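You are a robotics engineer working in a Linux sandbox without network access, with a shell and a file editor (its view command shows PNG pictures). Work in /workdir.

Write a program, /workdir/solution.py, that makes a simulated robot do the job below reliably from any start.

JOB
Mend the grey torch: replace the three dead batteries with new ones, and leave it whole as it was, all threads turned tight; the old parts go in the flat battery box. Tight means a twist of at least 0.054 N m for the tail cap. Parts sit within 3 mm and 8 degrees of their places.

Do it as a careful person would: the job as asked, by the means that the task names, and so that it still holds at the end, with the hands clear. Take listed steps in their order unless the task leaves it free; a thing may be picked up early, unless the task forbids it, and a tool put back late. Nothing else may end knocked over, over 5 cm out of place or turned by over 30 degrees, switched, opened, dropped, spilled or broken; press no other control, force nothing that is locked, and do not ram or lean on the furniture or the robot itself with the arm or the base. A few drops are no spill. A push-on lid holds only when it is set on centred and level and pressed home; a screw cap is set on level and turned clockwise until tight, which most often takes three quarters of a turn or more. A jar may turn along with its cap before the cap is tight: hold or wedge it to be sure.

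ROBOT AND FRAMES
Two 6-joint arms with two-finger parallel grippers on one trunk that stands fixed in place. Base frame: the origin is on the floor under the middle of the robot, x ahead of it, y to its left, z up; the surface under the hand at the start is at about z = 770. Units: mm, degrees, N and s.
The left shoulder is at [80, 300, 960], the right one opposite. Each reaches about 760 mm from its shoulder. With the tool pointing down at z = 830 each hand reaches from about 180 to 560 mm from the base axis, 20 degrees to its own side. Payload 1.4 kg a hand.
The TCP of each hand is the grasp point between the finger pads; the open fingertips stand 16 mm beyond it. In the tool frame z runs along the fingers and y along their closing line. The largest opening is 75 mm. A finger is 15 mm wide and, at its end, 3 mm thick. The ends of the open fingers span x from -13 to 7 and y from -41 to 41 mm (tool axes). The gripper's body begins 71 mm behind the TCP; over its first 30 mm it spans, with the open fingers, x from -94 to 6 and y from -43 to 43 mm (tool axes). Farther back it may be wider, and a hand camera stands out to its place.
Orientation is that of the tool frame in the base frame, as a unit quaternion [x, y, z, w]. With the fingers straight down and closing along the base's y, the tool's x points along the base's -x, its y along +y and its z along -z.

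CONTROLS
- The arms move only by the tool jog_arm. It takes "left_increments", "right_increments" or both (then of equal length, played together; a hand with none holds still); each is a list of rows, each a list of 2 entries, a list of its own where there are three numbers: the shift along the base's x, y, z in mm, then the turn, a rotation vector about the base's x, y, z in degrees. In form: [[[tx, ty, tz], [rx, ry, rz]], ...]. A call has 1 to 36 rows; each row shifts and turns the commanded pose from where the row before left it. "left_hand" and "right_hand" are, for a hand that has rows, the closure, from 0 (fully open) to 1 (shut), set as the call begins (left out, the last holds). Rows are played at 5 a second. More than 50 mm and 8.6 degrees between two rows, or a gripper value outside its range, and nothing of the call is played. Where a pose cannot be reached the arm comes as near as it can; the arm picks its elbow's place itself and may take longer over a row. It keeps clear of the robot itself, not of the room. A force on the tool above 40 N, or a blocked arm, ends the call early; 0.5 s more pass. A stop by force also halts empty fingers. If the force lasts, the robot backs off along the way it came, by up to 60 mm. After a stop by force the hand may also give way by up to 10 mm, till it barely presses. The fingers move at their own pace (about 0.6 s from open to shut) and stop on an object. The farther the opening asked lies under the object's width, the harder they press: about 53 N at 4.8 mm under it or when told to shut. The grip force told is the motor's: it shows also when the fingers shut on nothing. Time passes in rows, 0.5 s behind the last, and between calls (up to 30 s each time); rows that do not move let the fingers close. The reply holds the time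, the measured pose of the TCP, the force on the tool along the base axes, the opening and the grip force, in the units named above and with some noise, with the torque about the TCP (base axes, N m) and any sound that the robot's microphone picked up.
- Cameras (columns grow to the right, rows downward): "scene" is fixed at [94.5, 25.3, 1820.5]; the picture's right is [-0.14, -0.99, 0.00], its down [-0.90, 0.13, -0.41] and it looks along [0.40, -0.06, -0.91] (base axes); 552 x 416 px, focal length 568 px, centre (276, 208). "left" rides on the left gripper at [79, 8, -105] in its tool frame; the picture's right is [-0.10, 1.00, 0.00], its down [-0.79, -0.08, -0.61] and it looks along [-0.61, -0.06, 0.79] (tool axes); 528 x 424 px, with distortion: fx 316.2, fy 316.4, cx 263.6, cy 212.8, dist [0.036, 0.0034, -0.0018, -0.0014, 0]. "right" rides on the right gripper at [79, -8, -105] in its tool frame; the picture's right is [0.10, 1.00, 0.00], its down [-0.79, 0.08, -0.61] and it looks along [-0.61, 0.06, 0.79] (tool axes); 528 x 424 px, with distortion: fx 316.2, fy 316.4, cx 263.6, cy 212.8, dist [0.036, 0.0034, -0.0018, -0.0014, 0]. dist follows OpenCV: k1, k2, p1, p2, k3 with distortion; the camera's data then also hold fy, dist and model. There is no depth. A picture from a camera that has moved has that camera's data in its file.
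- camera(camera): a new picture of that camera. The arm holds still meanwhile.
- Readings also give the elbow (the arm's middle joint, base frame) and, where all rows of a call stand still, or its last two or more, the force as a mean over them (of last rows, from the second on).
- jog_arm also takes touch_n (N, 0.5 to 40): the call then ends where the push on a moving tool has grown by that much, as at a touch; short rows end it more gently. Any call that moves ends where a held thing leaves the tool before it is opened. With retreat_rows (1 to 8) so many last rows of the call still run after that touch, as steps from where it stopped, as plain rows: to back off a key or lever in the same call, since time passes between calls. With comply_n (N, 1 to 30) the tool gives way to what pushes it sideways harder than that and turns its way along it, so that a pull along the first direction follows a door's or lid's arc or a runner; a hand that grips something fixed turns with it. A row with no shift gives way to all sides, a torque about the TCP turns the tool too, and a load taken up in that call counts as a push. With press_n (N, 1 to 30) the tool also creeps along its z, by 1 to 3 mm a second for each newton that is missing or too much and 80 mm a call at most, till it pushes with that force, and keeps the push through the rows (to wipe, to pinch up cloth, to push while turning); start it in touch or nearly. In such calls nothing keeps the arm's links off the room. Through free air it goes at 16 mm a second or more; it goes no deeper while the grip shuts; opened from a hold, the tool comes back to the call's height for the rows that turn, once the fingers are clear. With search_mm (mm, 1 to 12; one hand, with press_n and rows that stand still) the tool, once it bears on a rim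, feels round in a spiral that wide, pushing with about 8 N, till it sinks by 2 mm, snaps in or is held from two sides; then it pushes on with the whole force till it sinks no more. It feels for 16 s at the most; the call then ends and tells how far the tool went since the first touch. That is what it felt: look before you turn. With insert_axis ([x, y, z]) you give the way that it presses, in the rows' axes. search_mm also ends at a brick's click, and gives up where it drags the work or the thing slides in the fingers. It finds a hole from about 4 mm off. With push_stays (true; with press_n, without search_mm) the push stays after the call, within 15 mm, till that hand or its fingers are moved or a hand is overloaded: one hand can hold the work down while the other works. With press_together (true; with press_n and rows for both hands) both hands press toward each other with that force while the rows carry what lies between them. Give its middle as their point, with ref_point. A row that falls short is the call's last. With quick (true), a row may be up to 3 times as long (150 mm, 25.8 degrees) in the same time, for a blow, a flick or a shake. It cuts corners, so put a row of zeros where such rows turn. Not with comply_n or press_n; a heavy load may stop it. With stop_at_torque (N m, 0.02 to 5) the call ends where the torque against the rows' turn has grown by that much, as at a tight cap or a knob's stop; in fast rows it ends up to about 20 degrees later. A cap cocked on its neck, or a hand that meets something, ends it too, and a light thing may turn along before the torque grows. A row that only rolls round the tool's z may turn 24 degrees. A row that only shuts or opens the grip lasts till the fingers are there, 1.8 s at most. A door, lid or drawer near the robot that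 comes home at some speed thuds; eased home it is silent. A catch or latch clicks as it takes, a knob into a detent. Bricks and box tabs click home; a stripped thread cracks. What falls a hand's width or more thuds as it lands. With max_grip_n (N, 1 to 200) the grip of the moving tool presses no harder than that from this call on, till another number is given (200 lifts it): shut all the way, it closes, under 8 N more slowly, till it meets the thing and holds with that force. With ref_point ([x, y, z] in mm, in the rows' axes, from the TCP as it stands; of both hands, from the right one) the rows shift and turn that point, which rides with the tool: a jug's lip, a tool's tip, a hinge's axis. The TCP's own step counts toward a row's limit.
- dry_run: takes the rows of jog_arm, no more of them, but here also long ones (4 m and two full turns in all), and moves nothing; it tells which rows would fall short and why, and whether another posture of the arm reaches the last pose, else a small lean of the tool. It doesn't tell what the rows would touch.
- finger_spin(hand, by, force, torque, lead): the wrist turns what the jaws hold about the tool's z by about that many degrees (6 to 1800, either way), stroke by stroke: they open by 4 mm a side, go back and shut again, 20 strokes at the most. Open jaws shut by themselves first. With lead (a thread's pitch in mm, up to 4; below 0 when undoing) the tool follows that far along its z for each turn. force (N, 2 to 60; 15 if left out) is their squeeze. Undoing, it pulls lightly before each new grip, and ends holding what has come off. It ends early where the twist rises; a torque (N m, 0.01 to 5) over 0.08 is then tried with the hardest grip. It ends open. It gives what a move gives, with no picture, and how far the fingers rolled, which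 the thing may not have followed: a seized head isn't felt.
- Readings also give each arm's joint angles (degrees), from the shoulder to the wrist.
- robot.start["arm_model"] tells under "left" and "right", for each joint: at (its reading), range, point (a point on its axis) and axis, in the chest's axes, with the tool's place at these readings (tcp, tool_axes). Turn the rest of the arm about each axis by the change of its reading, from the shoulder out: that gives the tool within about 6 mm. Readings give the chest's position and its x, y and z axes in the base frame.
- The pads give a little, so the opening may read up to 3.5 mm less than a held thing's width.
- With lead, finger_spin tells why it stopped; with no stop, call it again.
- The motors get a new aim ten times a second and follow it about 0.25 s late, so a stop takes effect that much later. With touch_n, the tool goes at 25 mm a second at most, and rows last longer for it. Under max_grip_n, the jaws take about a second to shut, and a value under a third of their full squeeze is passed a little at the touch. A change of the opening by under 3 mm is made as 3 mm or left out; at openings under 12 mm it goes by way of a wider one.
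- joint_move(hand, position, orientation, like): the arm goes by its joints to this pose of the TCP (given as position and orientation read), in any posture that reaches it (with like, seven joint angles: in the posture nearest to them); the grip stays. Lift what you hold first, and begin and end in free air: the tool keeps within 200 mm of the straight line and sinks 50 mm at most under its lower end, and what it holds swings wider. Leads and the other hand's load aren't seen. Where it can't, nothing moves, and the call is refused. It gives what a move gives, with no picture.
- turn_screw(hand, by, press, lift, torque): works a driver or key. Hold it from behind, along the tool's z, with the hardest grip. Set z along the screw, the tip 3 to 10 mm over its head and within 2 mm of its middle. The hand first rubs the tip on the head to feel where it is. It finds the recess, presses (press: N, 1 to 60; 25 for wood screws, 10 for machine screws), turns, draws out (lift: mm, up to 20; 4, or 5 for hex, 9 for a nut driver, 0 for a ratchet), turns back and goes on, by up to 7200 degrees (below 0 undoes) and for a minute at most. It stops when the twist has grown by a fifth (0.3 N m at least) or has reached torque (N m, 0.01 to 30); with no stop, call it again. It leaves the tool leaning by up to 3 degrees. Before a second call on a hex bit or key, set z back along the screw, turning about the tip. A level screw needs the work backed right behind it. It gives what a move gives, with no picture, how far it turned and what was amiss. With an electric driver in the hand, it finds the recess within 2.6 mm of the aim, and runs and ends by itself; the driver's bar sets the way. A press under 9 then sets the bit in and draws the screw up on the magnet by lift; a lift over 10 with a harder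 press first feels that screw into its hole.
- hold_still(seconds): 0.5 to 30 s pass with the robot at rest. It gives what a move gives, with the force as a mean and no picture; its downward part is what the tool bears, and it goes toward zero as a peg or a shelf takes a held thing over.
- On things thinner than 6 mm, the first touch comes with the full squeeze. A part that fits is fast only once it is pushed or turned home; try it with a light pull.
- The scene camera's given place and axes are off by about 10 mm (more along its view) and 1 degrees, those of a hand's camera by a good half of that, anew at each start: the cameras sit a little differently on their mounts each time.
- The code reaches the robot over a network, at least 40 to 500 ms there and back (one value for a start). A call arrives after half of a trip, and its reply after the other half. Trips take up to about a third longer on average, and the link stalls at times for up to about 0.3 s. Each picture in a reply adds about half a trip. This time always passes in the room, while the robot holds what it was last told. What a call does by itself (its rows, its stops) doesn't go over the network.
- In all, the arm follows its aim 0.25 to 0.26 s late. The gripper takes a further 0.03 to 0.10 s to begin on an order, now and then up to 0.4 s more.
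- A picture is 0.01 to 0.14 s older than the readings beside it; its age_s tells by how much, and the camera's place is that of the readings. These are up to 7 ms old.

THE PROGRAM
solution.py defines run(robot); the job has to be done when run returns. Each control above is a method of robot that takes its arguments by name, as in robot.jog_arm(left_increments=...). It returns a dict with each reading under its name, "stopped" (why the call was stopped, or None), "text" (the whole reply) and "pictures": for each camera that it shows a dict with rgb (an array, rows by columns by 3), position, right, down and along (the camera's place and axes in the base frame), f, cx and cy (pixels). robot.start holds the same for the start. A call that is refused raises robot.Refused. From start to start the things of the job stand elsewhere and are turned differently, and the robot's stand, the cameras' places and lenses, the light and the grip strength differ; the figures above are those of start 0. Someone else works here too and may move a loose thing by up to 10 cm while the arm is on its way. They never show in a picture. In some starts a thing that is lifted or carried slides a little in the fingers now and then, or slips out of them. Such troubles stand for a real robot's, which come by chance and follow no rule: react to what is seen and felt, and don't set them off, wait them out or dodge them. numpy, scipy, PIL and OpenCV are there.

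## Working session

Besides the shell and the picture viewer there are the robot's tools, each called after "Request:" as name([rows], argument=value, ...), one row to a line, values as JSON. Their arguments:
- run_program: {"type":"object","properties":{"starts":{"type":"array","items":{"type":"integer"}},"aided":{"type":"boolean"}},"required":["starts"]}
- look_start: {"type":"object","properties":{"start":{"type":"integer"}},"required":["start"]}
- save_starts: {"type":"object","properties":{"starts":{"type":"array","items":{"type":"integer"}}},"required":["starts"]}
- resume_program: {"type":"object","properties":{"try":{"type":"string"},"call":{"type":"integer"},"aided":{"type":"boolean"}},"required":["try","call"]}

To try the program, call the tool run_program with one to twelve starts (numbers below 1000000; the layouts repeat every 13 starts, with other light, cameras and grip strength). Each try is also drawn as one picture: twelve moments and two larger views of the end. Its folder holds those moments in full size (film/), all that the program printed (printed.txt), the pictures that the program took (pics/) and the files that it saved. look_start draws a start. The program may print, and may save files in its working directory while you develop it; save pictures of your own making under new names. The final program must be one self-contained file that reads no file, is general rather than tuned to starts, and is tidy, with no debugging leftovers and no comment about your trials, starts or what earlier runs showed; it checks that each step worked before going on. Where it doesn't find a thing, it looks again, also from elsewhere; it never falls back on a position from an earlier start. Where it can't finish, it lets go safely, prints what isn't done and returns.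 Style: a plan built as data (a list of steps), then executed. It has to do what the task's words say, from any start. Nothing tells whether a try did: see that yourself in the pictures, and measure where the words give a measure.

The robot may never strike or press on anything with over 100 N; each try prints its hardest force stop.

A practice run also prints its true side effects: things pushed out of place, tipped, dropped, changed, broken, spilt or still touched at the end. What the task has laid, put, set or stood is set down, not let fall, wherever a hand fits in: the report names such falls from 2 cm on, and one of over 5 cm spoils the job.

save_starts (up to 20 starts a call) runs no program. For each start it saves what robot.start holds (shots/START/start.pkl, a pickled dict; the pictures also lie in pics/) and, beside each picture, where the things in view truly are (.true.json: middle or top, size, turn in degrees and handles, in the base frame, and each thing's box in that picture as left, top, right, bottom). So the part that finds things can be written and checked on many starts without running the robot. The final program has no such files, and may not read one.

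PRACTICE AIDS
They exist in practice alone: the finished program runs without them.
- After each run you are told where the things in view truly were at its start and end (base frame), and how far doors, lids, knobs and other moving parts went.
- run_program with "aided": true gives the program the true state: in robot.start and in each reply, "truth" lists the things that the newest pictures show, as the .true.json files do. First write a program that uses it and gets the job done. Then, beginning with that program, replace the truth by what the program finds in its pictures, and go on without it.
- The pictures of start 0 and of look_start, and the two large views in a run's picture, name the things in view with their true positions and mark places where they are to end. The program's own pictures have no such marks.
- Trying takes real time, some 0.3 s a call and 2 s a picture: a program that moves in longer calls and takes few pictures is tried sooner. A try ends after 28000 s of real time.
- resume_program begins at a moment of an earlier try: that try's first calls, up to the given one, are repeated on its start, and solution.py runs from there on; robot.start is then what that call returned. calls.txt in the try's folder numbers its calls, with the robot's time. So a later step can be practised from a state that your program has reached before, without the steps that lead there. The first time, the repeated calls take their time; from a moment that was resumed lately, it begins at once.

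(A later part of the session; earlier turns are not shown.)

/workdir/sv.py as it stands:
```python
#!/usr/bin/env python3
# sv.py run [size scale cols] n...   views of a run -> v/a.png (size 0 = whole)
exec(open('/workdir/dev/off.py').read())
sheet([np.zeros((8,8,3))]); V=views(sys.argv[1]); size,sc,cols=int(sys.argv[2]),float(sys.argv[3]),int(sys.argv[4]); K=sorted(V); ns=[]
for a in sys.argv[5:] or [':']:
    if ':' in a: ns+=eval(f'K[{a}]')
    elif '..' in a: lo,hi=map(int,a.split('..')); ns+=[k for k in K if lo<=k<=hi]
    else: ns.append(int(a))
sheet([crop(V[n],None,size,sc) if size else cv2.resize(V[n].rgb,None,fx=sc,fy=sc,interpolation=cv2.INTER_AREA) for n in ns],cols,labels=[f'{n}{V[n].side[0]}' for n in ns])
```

Request:
resume_program(try="014_start3", call=72, aided=true)

```text
start 3: the program ran to its end; ended at 192 s after 12 calls; force stops 0; side effects: none; picture: runs/026_start3/film.png
truly, at the start (base frame, mm): torch middle [316.0, 228.0, 822.0], turned -39.0 degrees; new white battery middle [387.0, 355.0, 798.0], turned 149.0 degrees; new white battery middle [386.0, 310.0, 798.0], turned 149.0 degrees; new white battery middle [386.0, 265.0, 798.0], turned 149.0 degrees; tail cap middle [316.0, 228.0, 867.0], turned -39.0 degrees; flat battery box top [556.0, -125.0, 773.0], turned -77.0 degrees; lower case middle [415.0, -305.0, 796.0], turned -90.0 degrees; battery stand middle [404.0, 310.0, 781.0], turned -91.0 degrees; grey torch button middle [316.0, 228.0, 875.0], slid to -0.0 (shut 0.0, open 2.0); assembly board middle [355.0, -305.0, 779.0], turned -90.0 degrees; upper case middle [305.0, -305.0, 792.0], turned -90.0 degrees; grey torch zoom head middle [316.0, 228.0, 786.0], slid to 0.0 (shut 0.0, open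 14.0); dynamo middle [415.0, -170.0, 791.0], turned -90.0 degrees; lamp board middle [415.0, -440.0, 794.0], turned -90.0 degrees; test battery box middle [542.0, -280.0, 791.0], turned -95.0 degrees; untested alkaline battery middle [542.0, -306.0, 779.0], turned 17.0 degrees
truly, at the end (base frame, mm): torch middle [316.0, 228.0, 822.0], turned -39.0 degrees; new white battery middle [387.0, 355.0, 798.0], turned 149.0 degrees; new white battery middle [386.0, 310.0, 798.0], turned 149.0 degrees; new white battery middle [386.0, 265.0, 798.0], turned 149.0 degrees; tail cap middle [316.0, 228.0, 867.0], turned -39.0 degrees; flat battery box top [556.0, -125.0, 773.0], turned -77.0 degrees; grey torch button middle [316.0, 228.0, 875.0], slid to -0.0 (shut 0.0, open 2.0); dynamo middle [415.0, -170.0, 791.0], turned -90.0 degrees; small gear middle [415.0, -105.0, 788.0], turned -90.0 degrees; flat alkaline battery middle [556.0, -125.0, 800.0], turned -127.0 degrees; grey torch zoom head middle [316.0, 228.0, 786.0], slid to 0.0 (shut 0.0, open 14.0); flat alkaline battery middle [556.0, -125.0, 789.0], turned 76.0 degrees; storage cell middle [405.0, -53.0, 789.0], turned -90.0 degrees; flat battery box middle [556.0, -125.0, 791.0], turned -77.0 degrees; flat zinc carbon battery middle [556.0, -125.0, 779.0], turned -108.0 degrees; middle gear middle [310.0, -170.0, 786.0], turned -90.0 degrees
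truly, parts that move: grey torch button slides from 0 (shut) to 2 (open) mm: -0 at the start, -0 to -0 on the way, -0 at the end; grey torch zoom head slides from 0 (shut) to 14 (open) mm: 0 at the start, 0 to 0 on the way, 0 at the end
ey=[]; TAP.tr('torch','tail cap'); mark(f.__name__)
    ~^^
  File "solution.py", line 1464, in take_stock
    raise Trouble("the torch is not in sight")
<run_path>.Trouble: the torch is not in sight
```

```bash
cd /workdir; cat > lg <<'E'
#!/bin/bash
# lg [run]  -> log of a run
d=$(ls -d /workdir/runs/${1:-0}* | tail -1); [ -z "$1" ] && d=$(ls -d /workdir/runs/* | tail -1); sed 's/  */ /g; s/array//g' $d/log.txt
E
chmod +x lg; ./lg
```

```text
stand [400. 304. 789.5] 0.80507165
box [ 544. -120. 809.5] 0.795467
 choose look [ 0.25 -0.32 119.12 310.33] 0.41
 choose look [ 0.34 0.22 150. 310. ] 0.21
 choose look [ -0.19 0.35 88.43 310.72] 0.23
 choose look [ -0.06 -0.4 92.04 310. ] 0.29
 choose look [ 0.4 -0.1 110.61 310.36] 0.22
 choose look [ 0.13 0.38 51.76 310.32] 0.23
stand [396. 308. 789.5] 0.8345823
 spot torch [1.04, 0.62, 0.56, 0.6, 0.6, 0.56, 0.56] [(([279., 31., 821.]), 0.01), (([277., 60., 819.]), 0.04), (([611., -13., 819.]), 0.16), (([ 295., -353., 784.]), 0.12), (([ 301., -344., 783.]), 0.14), (([ 293., -322., 783.]), 0.18), (([ 296., -324., 783.]), 0.12)]
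Traceback (most recent call last):
 File "solution.py", line 1571, in dev
 try: main(JOB)
 ~~~~^^^^^
 File "solution.py", line 1577, in main
 f(); j.survey=[]; TAP.tr('torch','tail cap'); mark(f.__name__)
 ~^^
 File "solution.py", line 1464, in take_stock
 raise Trouble("the torch is not in sight")
<run_path>.Trouble: the torch is not in sight

== mark 84 t=191 end
```

```bash
cd /workdir && ./sv.py last 0 .9 3
```

```text
(no output)
```

View /workdir/v/a.png

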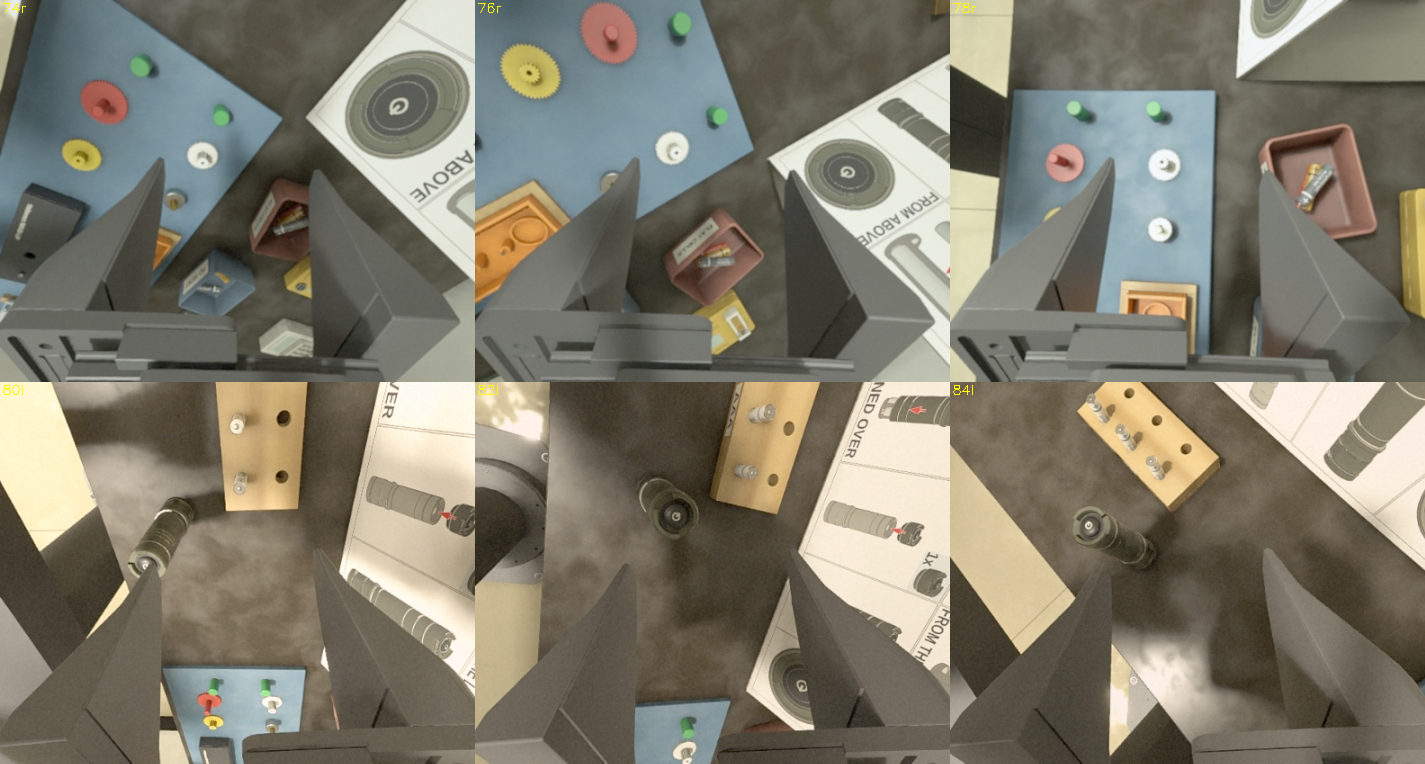

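```bash
cd /workdir; ls; ls src dev runs; wc -l src/*
```

```text
__pycache__
dev
lg
mk.py
mk.sh
mont.py
pics
runs
shots
solution.py
src
start0
sv.py
v
dev:
a10.py
a5.py
a8.py
a9.py
e1.py
e10.py
e11.py
e12.py
e13.py
e14.py
e15.py
e16.py
e2.py
e3.py
e4.py
e5.py
e6.py
e7.py
e8.py
e9.py
harness.py
kin.py
lay0.pkl
lay11.pkl
lay3.pkl
lay4.pkl
lin.pkl
mock.py
off.py
recal.py
sfm.py
t1.py
t10.py
t11.py
t12.py
t13.py
t14.py
t15.py
t16.py
t2.py
t3.py
t4.py
t5.py
t6.py
t7.py
t8.py
t9.py
xlib.py

runs:
002_start11
003_start1
004_start1
005_start1
006_start1
007_start1
008_start1
009_start1
010_start1
011_start1
012_start1
012_start11
012_start3
013_start1
013_start11
013_start3
013_start8
014_start0
014_start1
014_start10
014_start11
014_start2
014_start3
014_start4
014_start5
014_start6
014_start7
014_start8
014_start9
015_start1
016_start1
017_start1
018_start1
019_start1
020_start1
021_start1
022_start1
023_start1
024_start1
025_start3
026_start3

src:
10_geometry.py
20_arm.py
30_view.py
40_calibrate.py
45_shapes.py
50_room.py
55_things.py
60_robot.py
62_motion.py
64_handling.py
70_job.py
  132 src/10_geometry.py
  267 src/20_arm.py
   85 src/30_view.py
  169 src/40_calibrate.py
  162 src/45_shapes.py
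  143 src/50_room.py
   92 src/55_things.py
   68 src/60_robot.py
  113 src/62_motion.py
  211 src/64_handling.py
   78 src/70_job.py
 1520 total
```

```bash
cd /workdir; cat src/10_geometry.py src/20_arm.py src/30_view.py
```

```text
"""Replace the three cells of the grey torch.

Units are mm, degrees and N. A pose is a 4 x 4 matrix in the base frame unless it is
said otherwise; most helpers also take stacks of them. The job is the list of steps made by make_plan(), near the end.
"""
import itertools

import cv2
import numpy as np
import scipy.sparse as sparse
from scipy.ndimage import gaussian_filter1d
from scipy.optimize import least_squares, minimize
from scipy.spatial.transform import Rotation

TABLE_Z = 770.0
EX, EY, EZ = np.eye(3)


class Trouble(Exception):
    """A step did not work out."""


class Lost(Trouble):
    """A thing is not where it should be."""

    def __init__(self, thing):
        super().__init__(f"the {thing.name} is not where it should be")
        self.thing = thing


class OutOfReach(Trouble):
    """No posture serves."""


# ---------------------------------------------------------------- geometry

def norm(v):
    return np.linalg.norm(v, axis=-1)


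def unit(v):
    v = np.asarray(v, float)
    return v / (norm(v)[..., None] + 1e-12)


def turn(vector):
    """Rotation matrix of a rotation vector."""
    vector = np.asarray(vector, float)
    return Rotation.from_rotvec(vector.reshape(-1, 3), True).as_matrix().reshape(*vector.shape, 3)


def angle(a, b):
    return np.degrees(np.arccos(np.clip((unit(a) * unit(b)).sum(-1), -1, 1)))


def heading(azimuth, elevation=0.0):
    az, el = np.radians(np.broadcast_arrays(azimuth, elevation))
    return np.stack([np.cos(az) * np.cos(el), np.sin(az) * np.cos(el), np.sin(el)], -1)


def azimuth(v):
    return np.degrees(np.arctan2(v[..., 1], v[..., 0]))


def wrap(degrees, period=360):
    return (degrees + period / 2) % period - period / 2


def pose(place=(0, 0, 0), axes=np.eye(3)):
    many = np.broadcast_shapes(np.shape(place)[:-1], np.shape(axes)[:-2])
    result = np.tile(np.eye(4), many + (1, 1))
    result[..., :3, :3], result[..., :3, 3] = axes, place
    return result


def frame(place, z, x):
    """Pose with the given z axis, and its x axis as near to x as may be."""
    z, y = np.broadcast_arrays(unit(z), unit(np.cross(z, x)))
    return pose(place, np.stack([np.cross(y, z), y, z], -1))


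def spin(vector):
    return pose(axes=turn(vector))


def inv(a):
    return np.linalg.inv(a)


def carry(a, points):
    """Points given in the frame a, expressed in the frame that a is given in."""
    if a.ndim == 2:
        return np.asarray(points, float) @ a[:3, :3].T + a[:3, 3]
    if np.ndim(points) == 1:
        return a[..., :3, :3] @ points + a[..., :3, 3]
    return points @ a[..., :3, :3].swapaxes(-1, -2) + a[..., None, :3, 3]


def back(a, distance):
    """A pose drawn back along its own z."""
    return a @ pose(np.multiply.outer(distance, -EZ))


def gap(a, b):
    """Shift and rotation vector that lead from pose b to pose a."""
    rotation = Rotation.from_matrix(a[:3, :3] @ b[:3, :3].T)
    return np.r_[a[:3, 3] - b[:3, 3], rotation.as_rotvec(degrees=True)]


def moved(a, step):
    """Pose a after a shift, or a shift and a rotation vector."""
    step = np.r_[step, 0, 0, 0]
    return pose(a[:3, 3] + step[:3], turn(step[3:6]) @ a[:3, :3])


def grid(*ranges):
    return np.array(list(itertools.product(*ranges)), float)


def place_balls(a, balls):
    """Like carry, for balls given as x, y, z and radius."""
    centres = carry(a, balls[:, :3])
    return np.concatenate([centres, balls[:, 3:] + 0 * centres[..., :1]], -1)


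def ball_gap(some, others):
    """The least distance between two sets of balls."""
    a, b = some[..., :3], others[..., :3].swapaxes(-1, -2)
    squares = (a * a).sum(-1, keepdims=True) + (b * b).sum(-2, keepdims=True) - 2 * a @ b
    return (np.sqrt(np.abs(squares)) - some[..., 3:] - others[..., None, :, 3]).min((-1, -2))


# ---------------------------------------------------------------- the arms

JOINTS = [0, 1, 3, 4, 5, 6]                                # the third entry is no real joint
BAND = np.array([0.2, 0.65, 0.8, 0.7, 0.55, 0.5])           # lead that overcomes friction
WRIST = np.array([0, 0, 0, 1, 1, 1])
SUBSETS = grid(*[(0, 1)] * 6)[1:]
BACKLASH = np.array([0.165, 0.05, 0.02, 0.02, 0.06, 0.05])
FLEX = np.array([0, 0.043, 0.033, 0.29, 0.89, 0])          # degrees per N m of weight
STIFFNESS = np.radians([80, 80, 80, 10, 10, 10])           # N m per degree
TIP = 16.0                                                 # from the TCP to the fingertips
WRIST_CENTRE = np.array([-44.0, 0, -166.2])                 # in the tool frame
STILL = [[0.0, 0.0, 0.0], [0.0, 0.0, 0.0]]
# Balls (x, y, z, radius) in the tool frame that fill the hand, and one finger at no opening.
HAND_BALLS = np.vstack([grid([-76, -44, -12], [-26, 26], [-89], [23]),
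                        grid([-88, 0], [-38, 0, 38], [-77], [10]),
                        [[-44, 0, -125, 38], [-44, 0, -166, 45], [86, 0, -114, 38],
                         [35, 0, -115, 22]]])
FINGER_BALLS = np.array([[2, 1.5, 12.5, 3.5], [-5, 1.5, 12.5, 3.5], [2, 2.5, 3, 4], [-12, 2.5, 3, 4],
                         [1, 3.5, -8, 5], [-21, 3, -8, 5], [-1, 5, -21, 7], [-31, 4, -21, 7],
                         [-3, 9, -39, 11], [-43, 7, -39, 10], [-6, 12, -58, 14], [-58, 9, -58, 12]])


class Arm:
    """Kinematics, calibration and friction-aware motion of one arm."""

    def __init__(self, call, start, side):
        self.call, self.side, self.other = call, side, None
        self.sign = 1 if side == "left" else -1
        model, chest = start["arm_model"][side], np.array(start["chest position"])
        self.zero = np.array(model["at"])[JOINTS]
        self.limits = np.array(model["range"])[JOINTS].T
        self.pivots = np.array(model["point"])[JOINTS] + chest
        self.axes = unit(np.array(model["axis"])[JOINTS])
        self.twists = np.zeros((6, 4, 4))
        self.twists[:, :3, :3] = np.cross(np.eye(3), self.axes[:, None])
        self.twists[:, :3, 3] = np.cross(self.pivots, self.axes)
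        self.tool = frame(model["tcp"] + chest, model["tool_axes"][2], model["tool_axes"][0])
        self.base = np.eye(4)              # from the readings' frame to the true one
        self.offset = np.zeros(6)          # true joint angles less the read ones
        self.band = BAND
        self.bias = np.zeros(6)            # the middle of that band
        self.lash = np.zeros(6)            # the side on which the gears bear, -1 to 1
        self.q = np.array(start[side + "_joint angles"])[JOINTS]
        self.read(start)
        self.command = self.first_q = self.q
        self.read_mount = inv(self.forward(self.q)) @ camera_pose(start["pictures"][side])
        self.mount = self.read_mount
        self.ground = np.zeros(3, np.float32)      # the table top's tone in this camera
        self.load = None                           # the thing in the fingers

    # -- kinematics

    def links(self, q):
        """How each link has moved from the model's pose; q may hold many postures."""
        change = np.radians(np.asarray(q) - self.zero)[..., None, None]
        links = (np.eye(4) + np.sin(change) * self.twists
                 + (1 - np.cos(change)) * (self.twists @ self.twists))
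        total = self.base
        for joint in range(6):
            total = links[..., joint, :, :] = total @ links[..., joint, :, :]
        return links

    def forward(self, q):
        return self.links(q)[..., 5, :, :] @ self.tool

    def skeleton(self, q):
        """The tool's pose, and each joint's pivot and axis."""
        links = self.links(q)
        pivots, axes = (np.einsum("...nij,nj->...ni", links[..., :3, :3], vectors)
                        for vectors in (self.pivots, self.axes))
        return links[..., 5, :, :] @ self.tool, pivots + links[..., :3, 3], axes

    def jacobian(self, q):
        tool, pivots, axes = self.skeleton(q)
        return tool, np.vstack([np.radians(np.cross(axes, tool[:3, 3] - pivots)).T, axes.T])

    def weight(self, q):
        """Rough torque of the arm's own weight on each joint."""
        tool, pivots, axes = self.skeleton(q)
        centres = np.vstack([(pivots[:-1] + pivots[1:]) / 2, carry(tool, [-44, 0, -100])])
        loads = -np.array([0, 15, 10, 4.4, 3.9, 6.9])[:, None] * EZ / 1000
        return np.array([np.cross(centres[j:] - pivots[j], loads[j:]).sum(0) @ axes[j]
                         for j in range(6)])

    def adjust(self, offset, seat):
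        """Take joint offsets and the base's misplacement. The readings are zeroed on the
        TCP in the first pose, so there the wrist's offsets only turn the tool."""
        self.offset, self.base = offset.copy(), np.eye(4)
        wrist = gap(self.forward(self.first_q), self.forward(self.first_q + offset * WRIST))
        foot = pose(self.pivots[0])
        self.base = moved(moved(foot, wrist[:3]), seat) @ inv(foot)

    def error(self, q, lash):
        return self.offset + FLEX * self.weight(q) - BACKLASH * lash

    @property
    def at(self):
        """The true pose of the tool."""
        return self.forward(self.true_q)

    @property
    def true_q(self):
        return self.q + self.error(self.q, self.lash)

    def rough_inverse(self, goal):
        """Closed form for a yaw joint, three pitch joints and two wrist axes that meet.
        Places in the arm's plane are complex numbers: height + i * radius."""
        tool, pivots, _ = self.skeleton(np.zeros(6))
        tool, goal = inv(self.base) @ tool, inv(self.base) @ goal
        pivots = np.vstack([carry(inv(self.base), pivots[:4]), carry(tool, WRIST_CENTRE)])
        shoulder, upper, fore, last = np.diff(pivots[:, 2] + 1j * pivots[:, 0])
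        x, y, z = np.moveaxis(carry(goal, WRIST_CENTRE) - pivots[0], -1, 0)
        yaw = np.arctan2(y, x)
        r = turn(np.degrees(-yaw)[..., None] * EZ) @ goal[..., :3, :3] @ tool[:3, :3].T
        pitch = np.arctan2(-self.sign * r[..., 0, 1], -self.sign * r[..., 2, 1])
        roll = np.arctan2(-self.sign * r[..., 1, 0], self.sign * r[..., 1, 2])
        span = z + 1j * np.hypot(x, y) - shoulder - last * np.exp(1j * pitch)
        bend = (abs(span) ** 2 - abs(upper) ** 2 - abs(fore) ** 2) / abs(2 * upper * fore)
        elbow = np.where(abs(bend) < 1, np.arccos(np.clip(bend, -1, 1)), 1 - bend)
        elbow = elbow - np.angle(fore / upper)
        lift = np.angle(span / (upper + fore * np.exp(1j * elbow)))
        return wrap(np.degrees(np.stack([-self.sign * yaw, lift, elbow, pitch - lift - elbow,
                                         np.arccos(np.clip(r[..., 1, 1], -1, 1)), roll], -1)))

    def inverse(self, goal):
        """The joint angles that give a pose, or each of many."""
        q = self.rough_inverse(goal)
        return q + np.clip(q - self.rough_inverse(self.forward(q)), -1, 1)

    def margin(self, q):
        """How far the nearest joint is from its end, or the elbow from being stretched."""
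        read = q - self.offset
        return np.minimum(np.minimum(read - self.limits[0], self.limits[1] - read).min(-1),
                          q[..., 2] - 25)

    def solve(self, goal):
        q = self.inverse(goal)
        if np.min(self.margin(q)) < -3:
            raise Trouble(f"the {self.side} hand cannot reach that far")
        return q

    def balls(self, q, width, load):
        """Balls that fill the arm and hand, and those of the fingers with their load."""
        tool, pivots, _ = self.skeleton(q)
        forearm = np.linspace(pivots[..., 2, :], pivots[..., 3, :], 6, axis=-2)
        finger = FINGER_BALLS + [0, width / 2, 0, 0]
        tips = np.vstack([finger, finger * [1, -1, 1, 1]])
        if load is not None:
            tips = np.vstack([tips, place_balls(load.grip, load.shape.balls)])
        return (np.concatenate([np.insert(forearm, 3, 42, -1), place_balls(tool, HAND_BALLS)], -2),
                place_balls(tool, tips))

    # -- readings and motion

    def read(self, reply):
        """Take in a reply; the finer position reading sharpens the joint angles."""
        q = np.array(reply[self.side + "_joint angles"])[JOINTS]
        tool, jacobian = self.jacobian(q)
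        shift, miss = jacobian[:3], carry(self.base, reply[self.side + "_position"]) - tool[:3, 3]
        q = q + shift.T @ np.linalg.solve(shift @ shift.T + 4 * np.eye(3), miss)
        self.lash = np.clip(self.lash + (q - self.q) / np.maximum(BACKLASH, 0.1), -1, 1)
        self.q = q
        self.width = reply[self.side + "_grip_width"]
        self.force = np.array(reply[self.side + "_wrist_force"])
        self.moment = np.array(reply[self.side + "_moment"])

    def rows(self, commands):
        """The rows that lead through joint commands."""
        rows, last = [], self.forward(self.command)
        for command in commands:
            self.command = np.clip(command, self.limits[0] + 1, self.limits[1] - 1)
            tool = self.forward(self.command)
            step, last = gap(tool, last), tool
            parts = int(max(norm(step[:3]) / 45, norm(step[3:]) / 8.4)) + 1
            rows += [(step.reshape(2, 3) @ self.base[:3, :3] / parts).tolist()] * parts
        return rows

    def play(self, commands, rest=1, others=(), **options):
        """Run through joint commands; others are commands for the other arm meanwhile."""
        rows = {self: self.rows(commands)}
        if len(others):
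            rows[self.other] = self.other.rows(others)
        count = max(map(len, rows.values())) + rest
        for first in range(0, count, 36):
            for arm in rows:
                padded = rows[arm] + [STILL] * (count - len(rows[arm]))
                options[arm.side + "_increments"] = padded[first:first + 36]
            reply = self.call("jog_arm", **options)
            if reply["stopped"] or "out of reach" in reply["text"]:
                for arm in rows:
                    arm.command = arm.q
                raise Trouble(reply["stopped"] or f"the {self.side} hand fell short")

    def strain(self, force, point):
        """The lead of the joints' commands with which the tool exerts a force at a point."""
        tool, jacobian = self.jacobian(self.true_q)
        moment = np.cross(point - tool[:3, 3], force) / 1000
        return jacobian.T @ np.r_[np.degrees(force) / 1000, moment] / STIFFNESS

    def leading(self, path):
        """Commands for a run through true joint angles: each joint is led by its friction."""
        commands, last, lean = [], self.true_q, np.zeros(6)
        shift = self.q - last + self.bias
        for q in path:
            lean = np.clip(lean + 4 * (q - last) / self.band, -1, 1)
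            commands.append(q + shift + self.band * lean)
            last = q
        return commands

    def follow(self, path, rest=1):
        self.play(self.leading(path), rest)

    def learn(self, before):
        """Correct the friction band from how the joints have come to rest in free air."""
        lag, motion = self.command - self.q - self.bias, self.q - before
        slid = np.abs(motion) > 0.12
        way = np.sign(np.where(slid, motion, lag))
        surprise = (lag - way * self.band) * (slid | (np.abs(lag) > self.band))
        self.bias = np.clip(self.bias + 0.45 * surprise, -1.5, 1.5)
        self.band = np.clip(self.band + 0.08 * way * surprise, 0.6 * BAND, 1.6 * BAND)

    def line(self, goal, pace=25.0):
        """True joint angles along the straight way to a pose, pace mm apart."""
        step = gap(goal, self.at)
        count = int(max(norm(step[:3]) / pace, norm(step[3:]) / min(7.5, pace))) + 1
        shares = np.arange(1, count + 1) / count
        return list(self.solve(np.array([moved(self.at, step * share) for share in shares])))

    def swing(self, goal_q, start=None):
        """True joint angles along the straight way in joint space."""
        q = self.true_q if start is None else start
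        count = int(norm((goal_q - q) * [1.3, 1.3, 1.3, 1, 1, 1]) / 7) + 1
        return list(np.linspace(q, goal_q, count + 1)[1:])

    def settle(self, goal, within=0.6, tries=14):
        """Creep up on a pose. Joints land a little at random, so few are moved at a time."""
        slack = max(1.0, within)
        scale = np.repeat([1 / within, 1 / slack], 3)
        for _ in range(tries):
            tool, jacobian = self.jacobian(self.true_q)
            miss, jacobian = gap(goal, tool) * scale, jacobian * scale[:, None]
            if norm(miss[:3]) < 1 and norm(miss[3:]) < 1:
                return
            used = jacobian * SUBSETS[:, None]
            steps = np.linalg.solve(used.transpose(0, 2, 1) @ used + 0.02 / slack ** 2 * np.eye(6),
                                    (miss @ used)[..., None])[..., 0] * SUBSETS
            scatter = 0.12 ** 2 * (used ** 2).sum((1, 2))
            step = steps[(norm(miss - steps @ jacobian.T) ** 2 + scatter).argmin()]
            before = self.q
            self.play([self.q + self.bias + step + np.sign(step) * (self.band - 0.08)])
            self.learn(before)

    def go(self, goal, within=None, pace=25.0):
        self.follow(self.line(goal, pace), rest=2)
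        if within:
            self.settle(goal, within)

    def jaws(self, width, force=200):
        """Open the fingers to a width, or shut them with a force. Returns the opening."""
        self.play([], 2, max_grip_n=force, **{self.side + "_hand": 1 - width / 75})
        return self.width

    def look(self):
        picture = self.call("camera", camera=self.side)["pictures"][self.side]
        return View(picture, self)


# ---------------------------------------------------------------- pictures

# Outline of one finger in the tool frame, at no opening, as its own camera sees it.
FINGER = np.array([[-38.8, 1.48, -21.3], [-18.4, 0.1, 1.4], [-5.7, 0.16, 15.9], [4.6, 0.16, 15.7],
                   [5.3, 2.67, 16.2], [5.5, 7.54, -11.8], [5.7, 20.63, -43.5]])


def camera_pose(picture):
    return frame(picture["position"], picture["along"], picture["right"])


def sample(image, pixels):
    """Interpolated values of an image at pixels [..., (column, row)]."""
    flat = np.asarray(pixels, np.float32).reshape(-1, 2)
    padded = np.resize(flat, (len(flat) // 1024 + 1, 1024, 2))
    values = cv2.remap(image, padded, None, cv2.INTER_LINEAR, borderMode=cv2.BORDER_REPLICATE)
    return values.reshape(-1, *image.shape[2:])[:len(flat)].reshape(
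        pixels.shape[:-1] + image.shape[2:])


class View:
    """A picture of a hand camera, with the true place from which it was taken."""

    def __init__(self, picture, arm):
        self.rgb, self.side, self.width = picture["rgb"], arm.side, arm.width
        self.focal = np.array([picture["f"], picture.get("fy", picture["f"])])
        self.centre = np.array([picture["cx"], picture["cy"]])
        self.lens = np.array(picture.get("dist", np.zeros(5)), float)
        self.q = arm.inverse(arm.base @ camera_pose(picture) @ inv(arm.read_mount))
        self.lash, self.ground = arm.lash, arm.ground
        self.hands = [(each.at, each.width) for each in (arm, arm.other)]
        self.tone = np.log(cv2.GaussianBlur(self.rgb.astype(np.float32), (0, 0), 0.7) + 8)
        self.locate(arm)

    def locate(self, arm):
        self.tool = arm.forward(self.q + arm.error(self.q, self.lash))
        self.camera = self.tool @ arm.mount
        self.free = np.ones(self.rgb.shape[:2], np.uint8)     # 0 where the hand itself is seen
        finger = np.vstack([FINGER, [[6, 29, -62], [6, 29, -72], [-55, 2, -40]]])
        parts = [(finger + EY * self.width / 2) * [1, side, 1] for side in (-1, 1)]
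        parts.append(np.array([[6, -70, -59], [6, 70, -59], [6, 70, -85], [6, -70, -85]]))
        for part in parts:
            cv2.fillPoly(self.free, [self.project(carry(self.tool, part)).round().astype(int)], 0)
        self.free = cv2.erode(self.free, np.ones((5, 5)), borderValue=0)

    def project(self, points, camera=None):
        local = carry(inv(self.camera if camera is None else camera), points)
        flat = np.clip(local[..., :2] / np.maximum(local[..., 2:], 1), -3, 3)
        x, y = flat[..., 0], flat[..., 1]
        k1, k2, p1, p2, k3 = self.lens
        r2 = x * x + y * y
        gain = 1 + r2 * (k1 + r2 * (k2 + r2 * k3)) + 2 * (p1 * y + p2 * x)
        return np.stack([x * gain + p2 * r2, y * gain + p1 * r2], -1) * self.focal + self.centre

    def colour(self):
        """Lightness, redness and yellowness of each pixel, against the table top's."""
        return (self.tone - self.ground) @ np.float32([[1 / 3, 1, 0], [1 / 3, -1, 1], [1 / 3, 0, -1]])

    def values(self, image, points):
        """What an image of this view holds where points of the room lie; NaN if unseen."""
        pixels = self.project(points)
        values = sample(image, pixels)
        values[sample(self.free, pixels) == 0] = np.nan
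        return values

    def flatten(self, pixels):
        """Pixels as points of the undistorted image plane."""
        flat = (np.asarray(pixels, float) - self.centre) / self.focal
        return cv2.undistortPoints(flat.reshape(-1, 1, 2), np.eye(3), self.lens).reshape(flat.shape)

    def rays(self, pixels):
        return unit(np.insert(self.flatten(pixels), 2, 1, -1) @ self.camera[:3, :3].T)

    def on_level(self, pixels, height):
        rays, eye = self.rays(pixels), self.camera[:3, 3]
        return eye + rays * (height - eye[2]) / np.minimum(rays[..., 2:], -1e-3)


def consensus(values):
    """The median over the views that see a point; NaN where none does."""
    ranked = np.sort(values, 0)
    count = np.isfinite(ranked).sum(0, keepdims=True)
    return np.take_along_axis(ranked, np.r_[(count - 1) // 2, count // 2], 0).mean(0)
```

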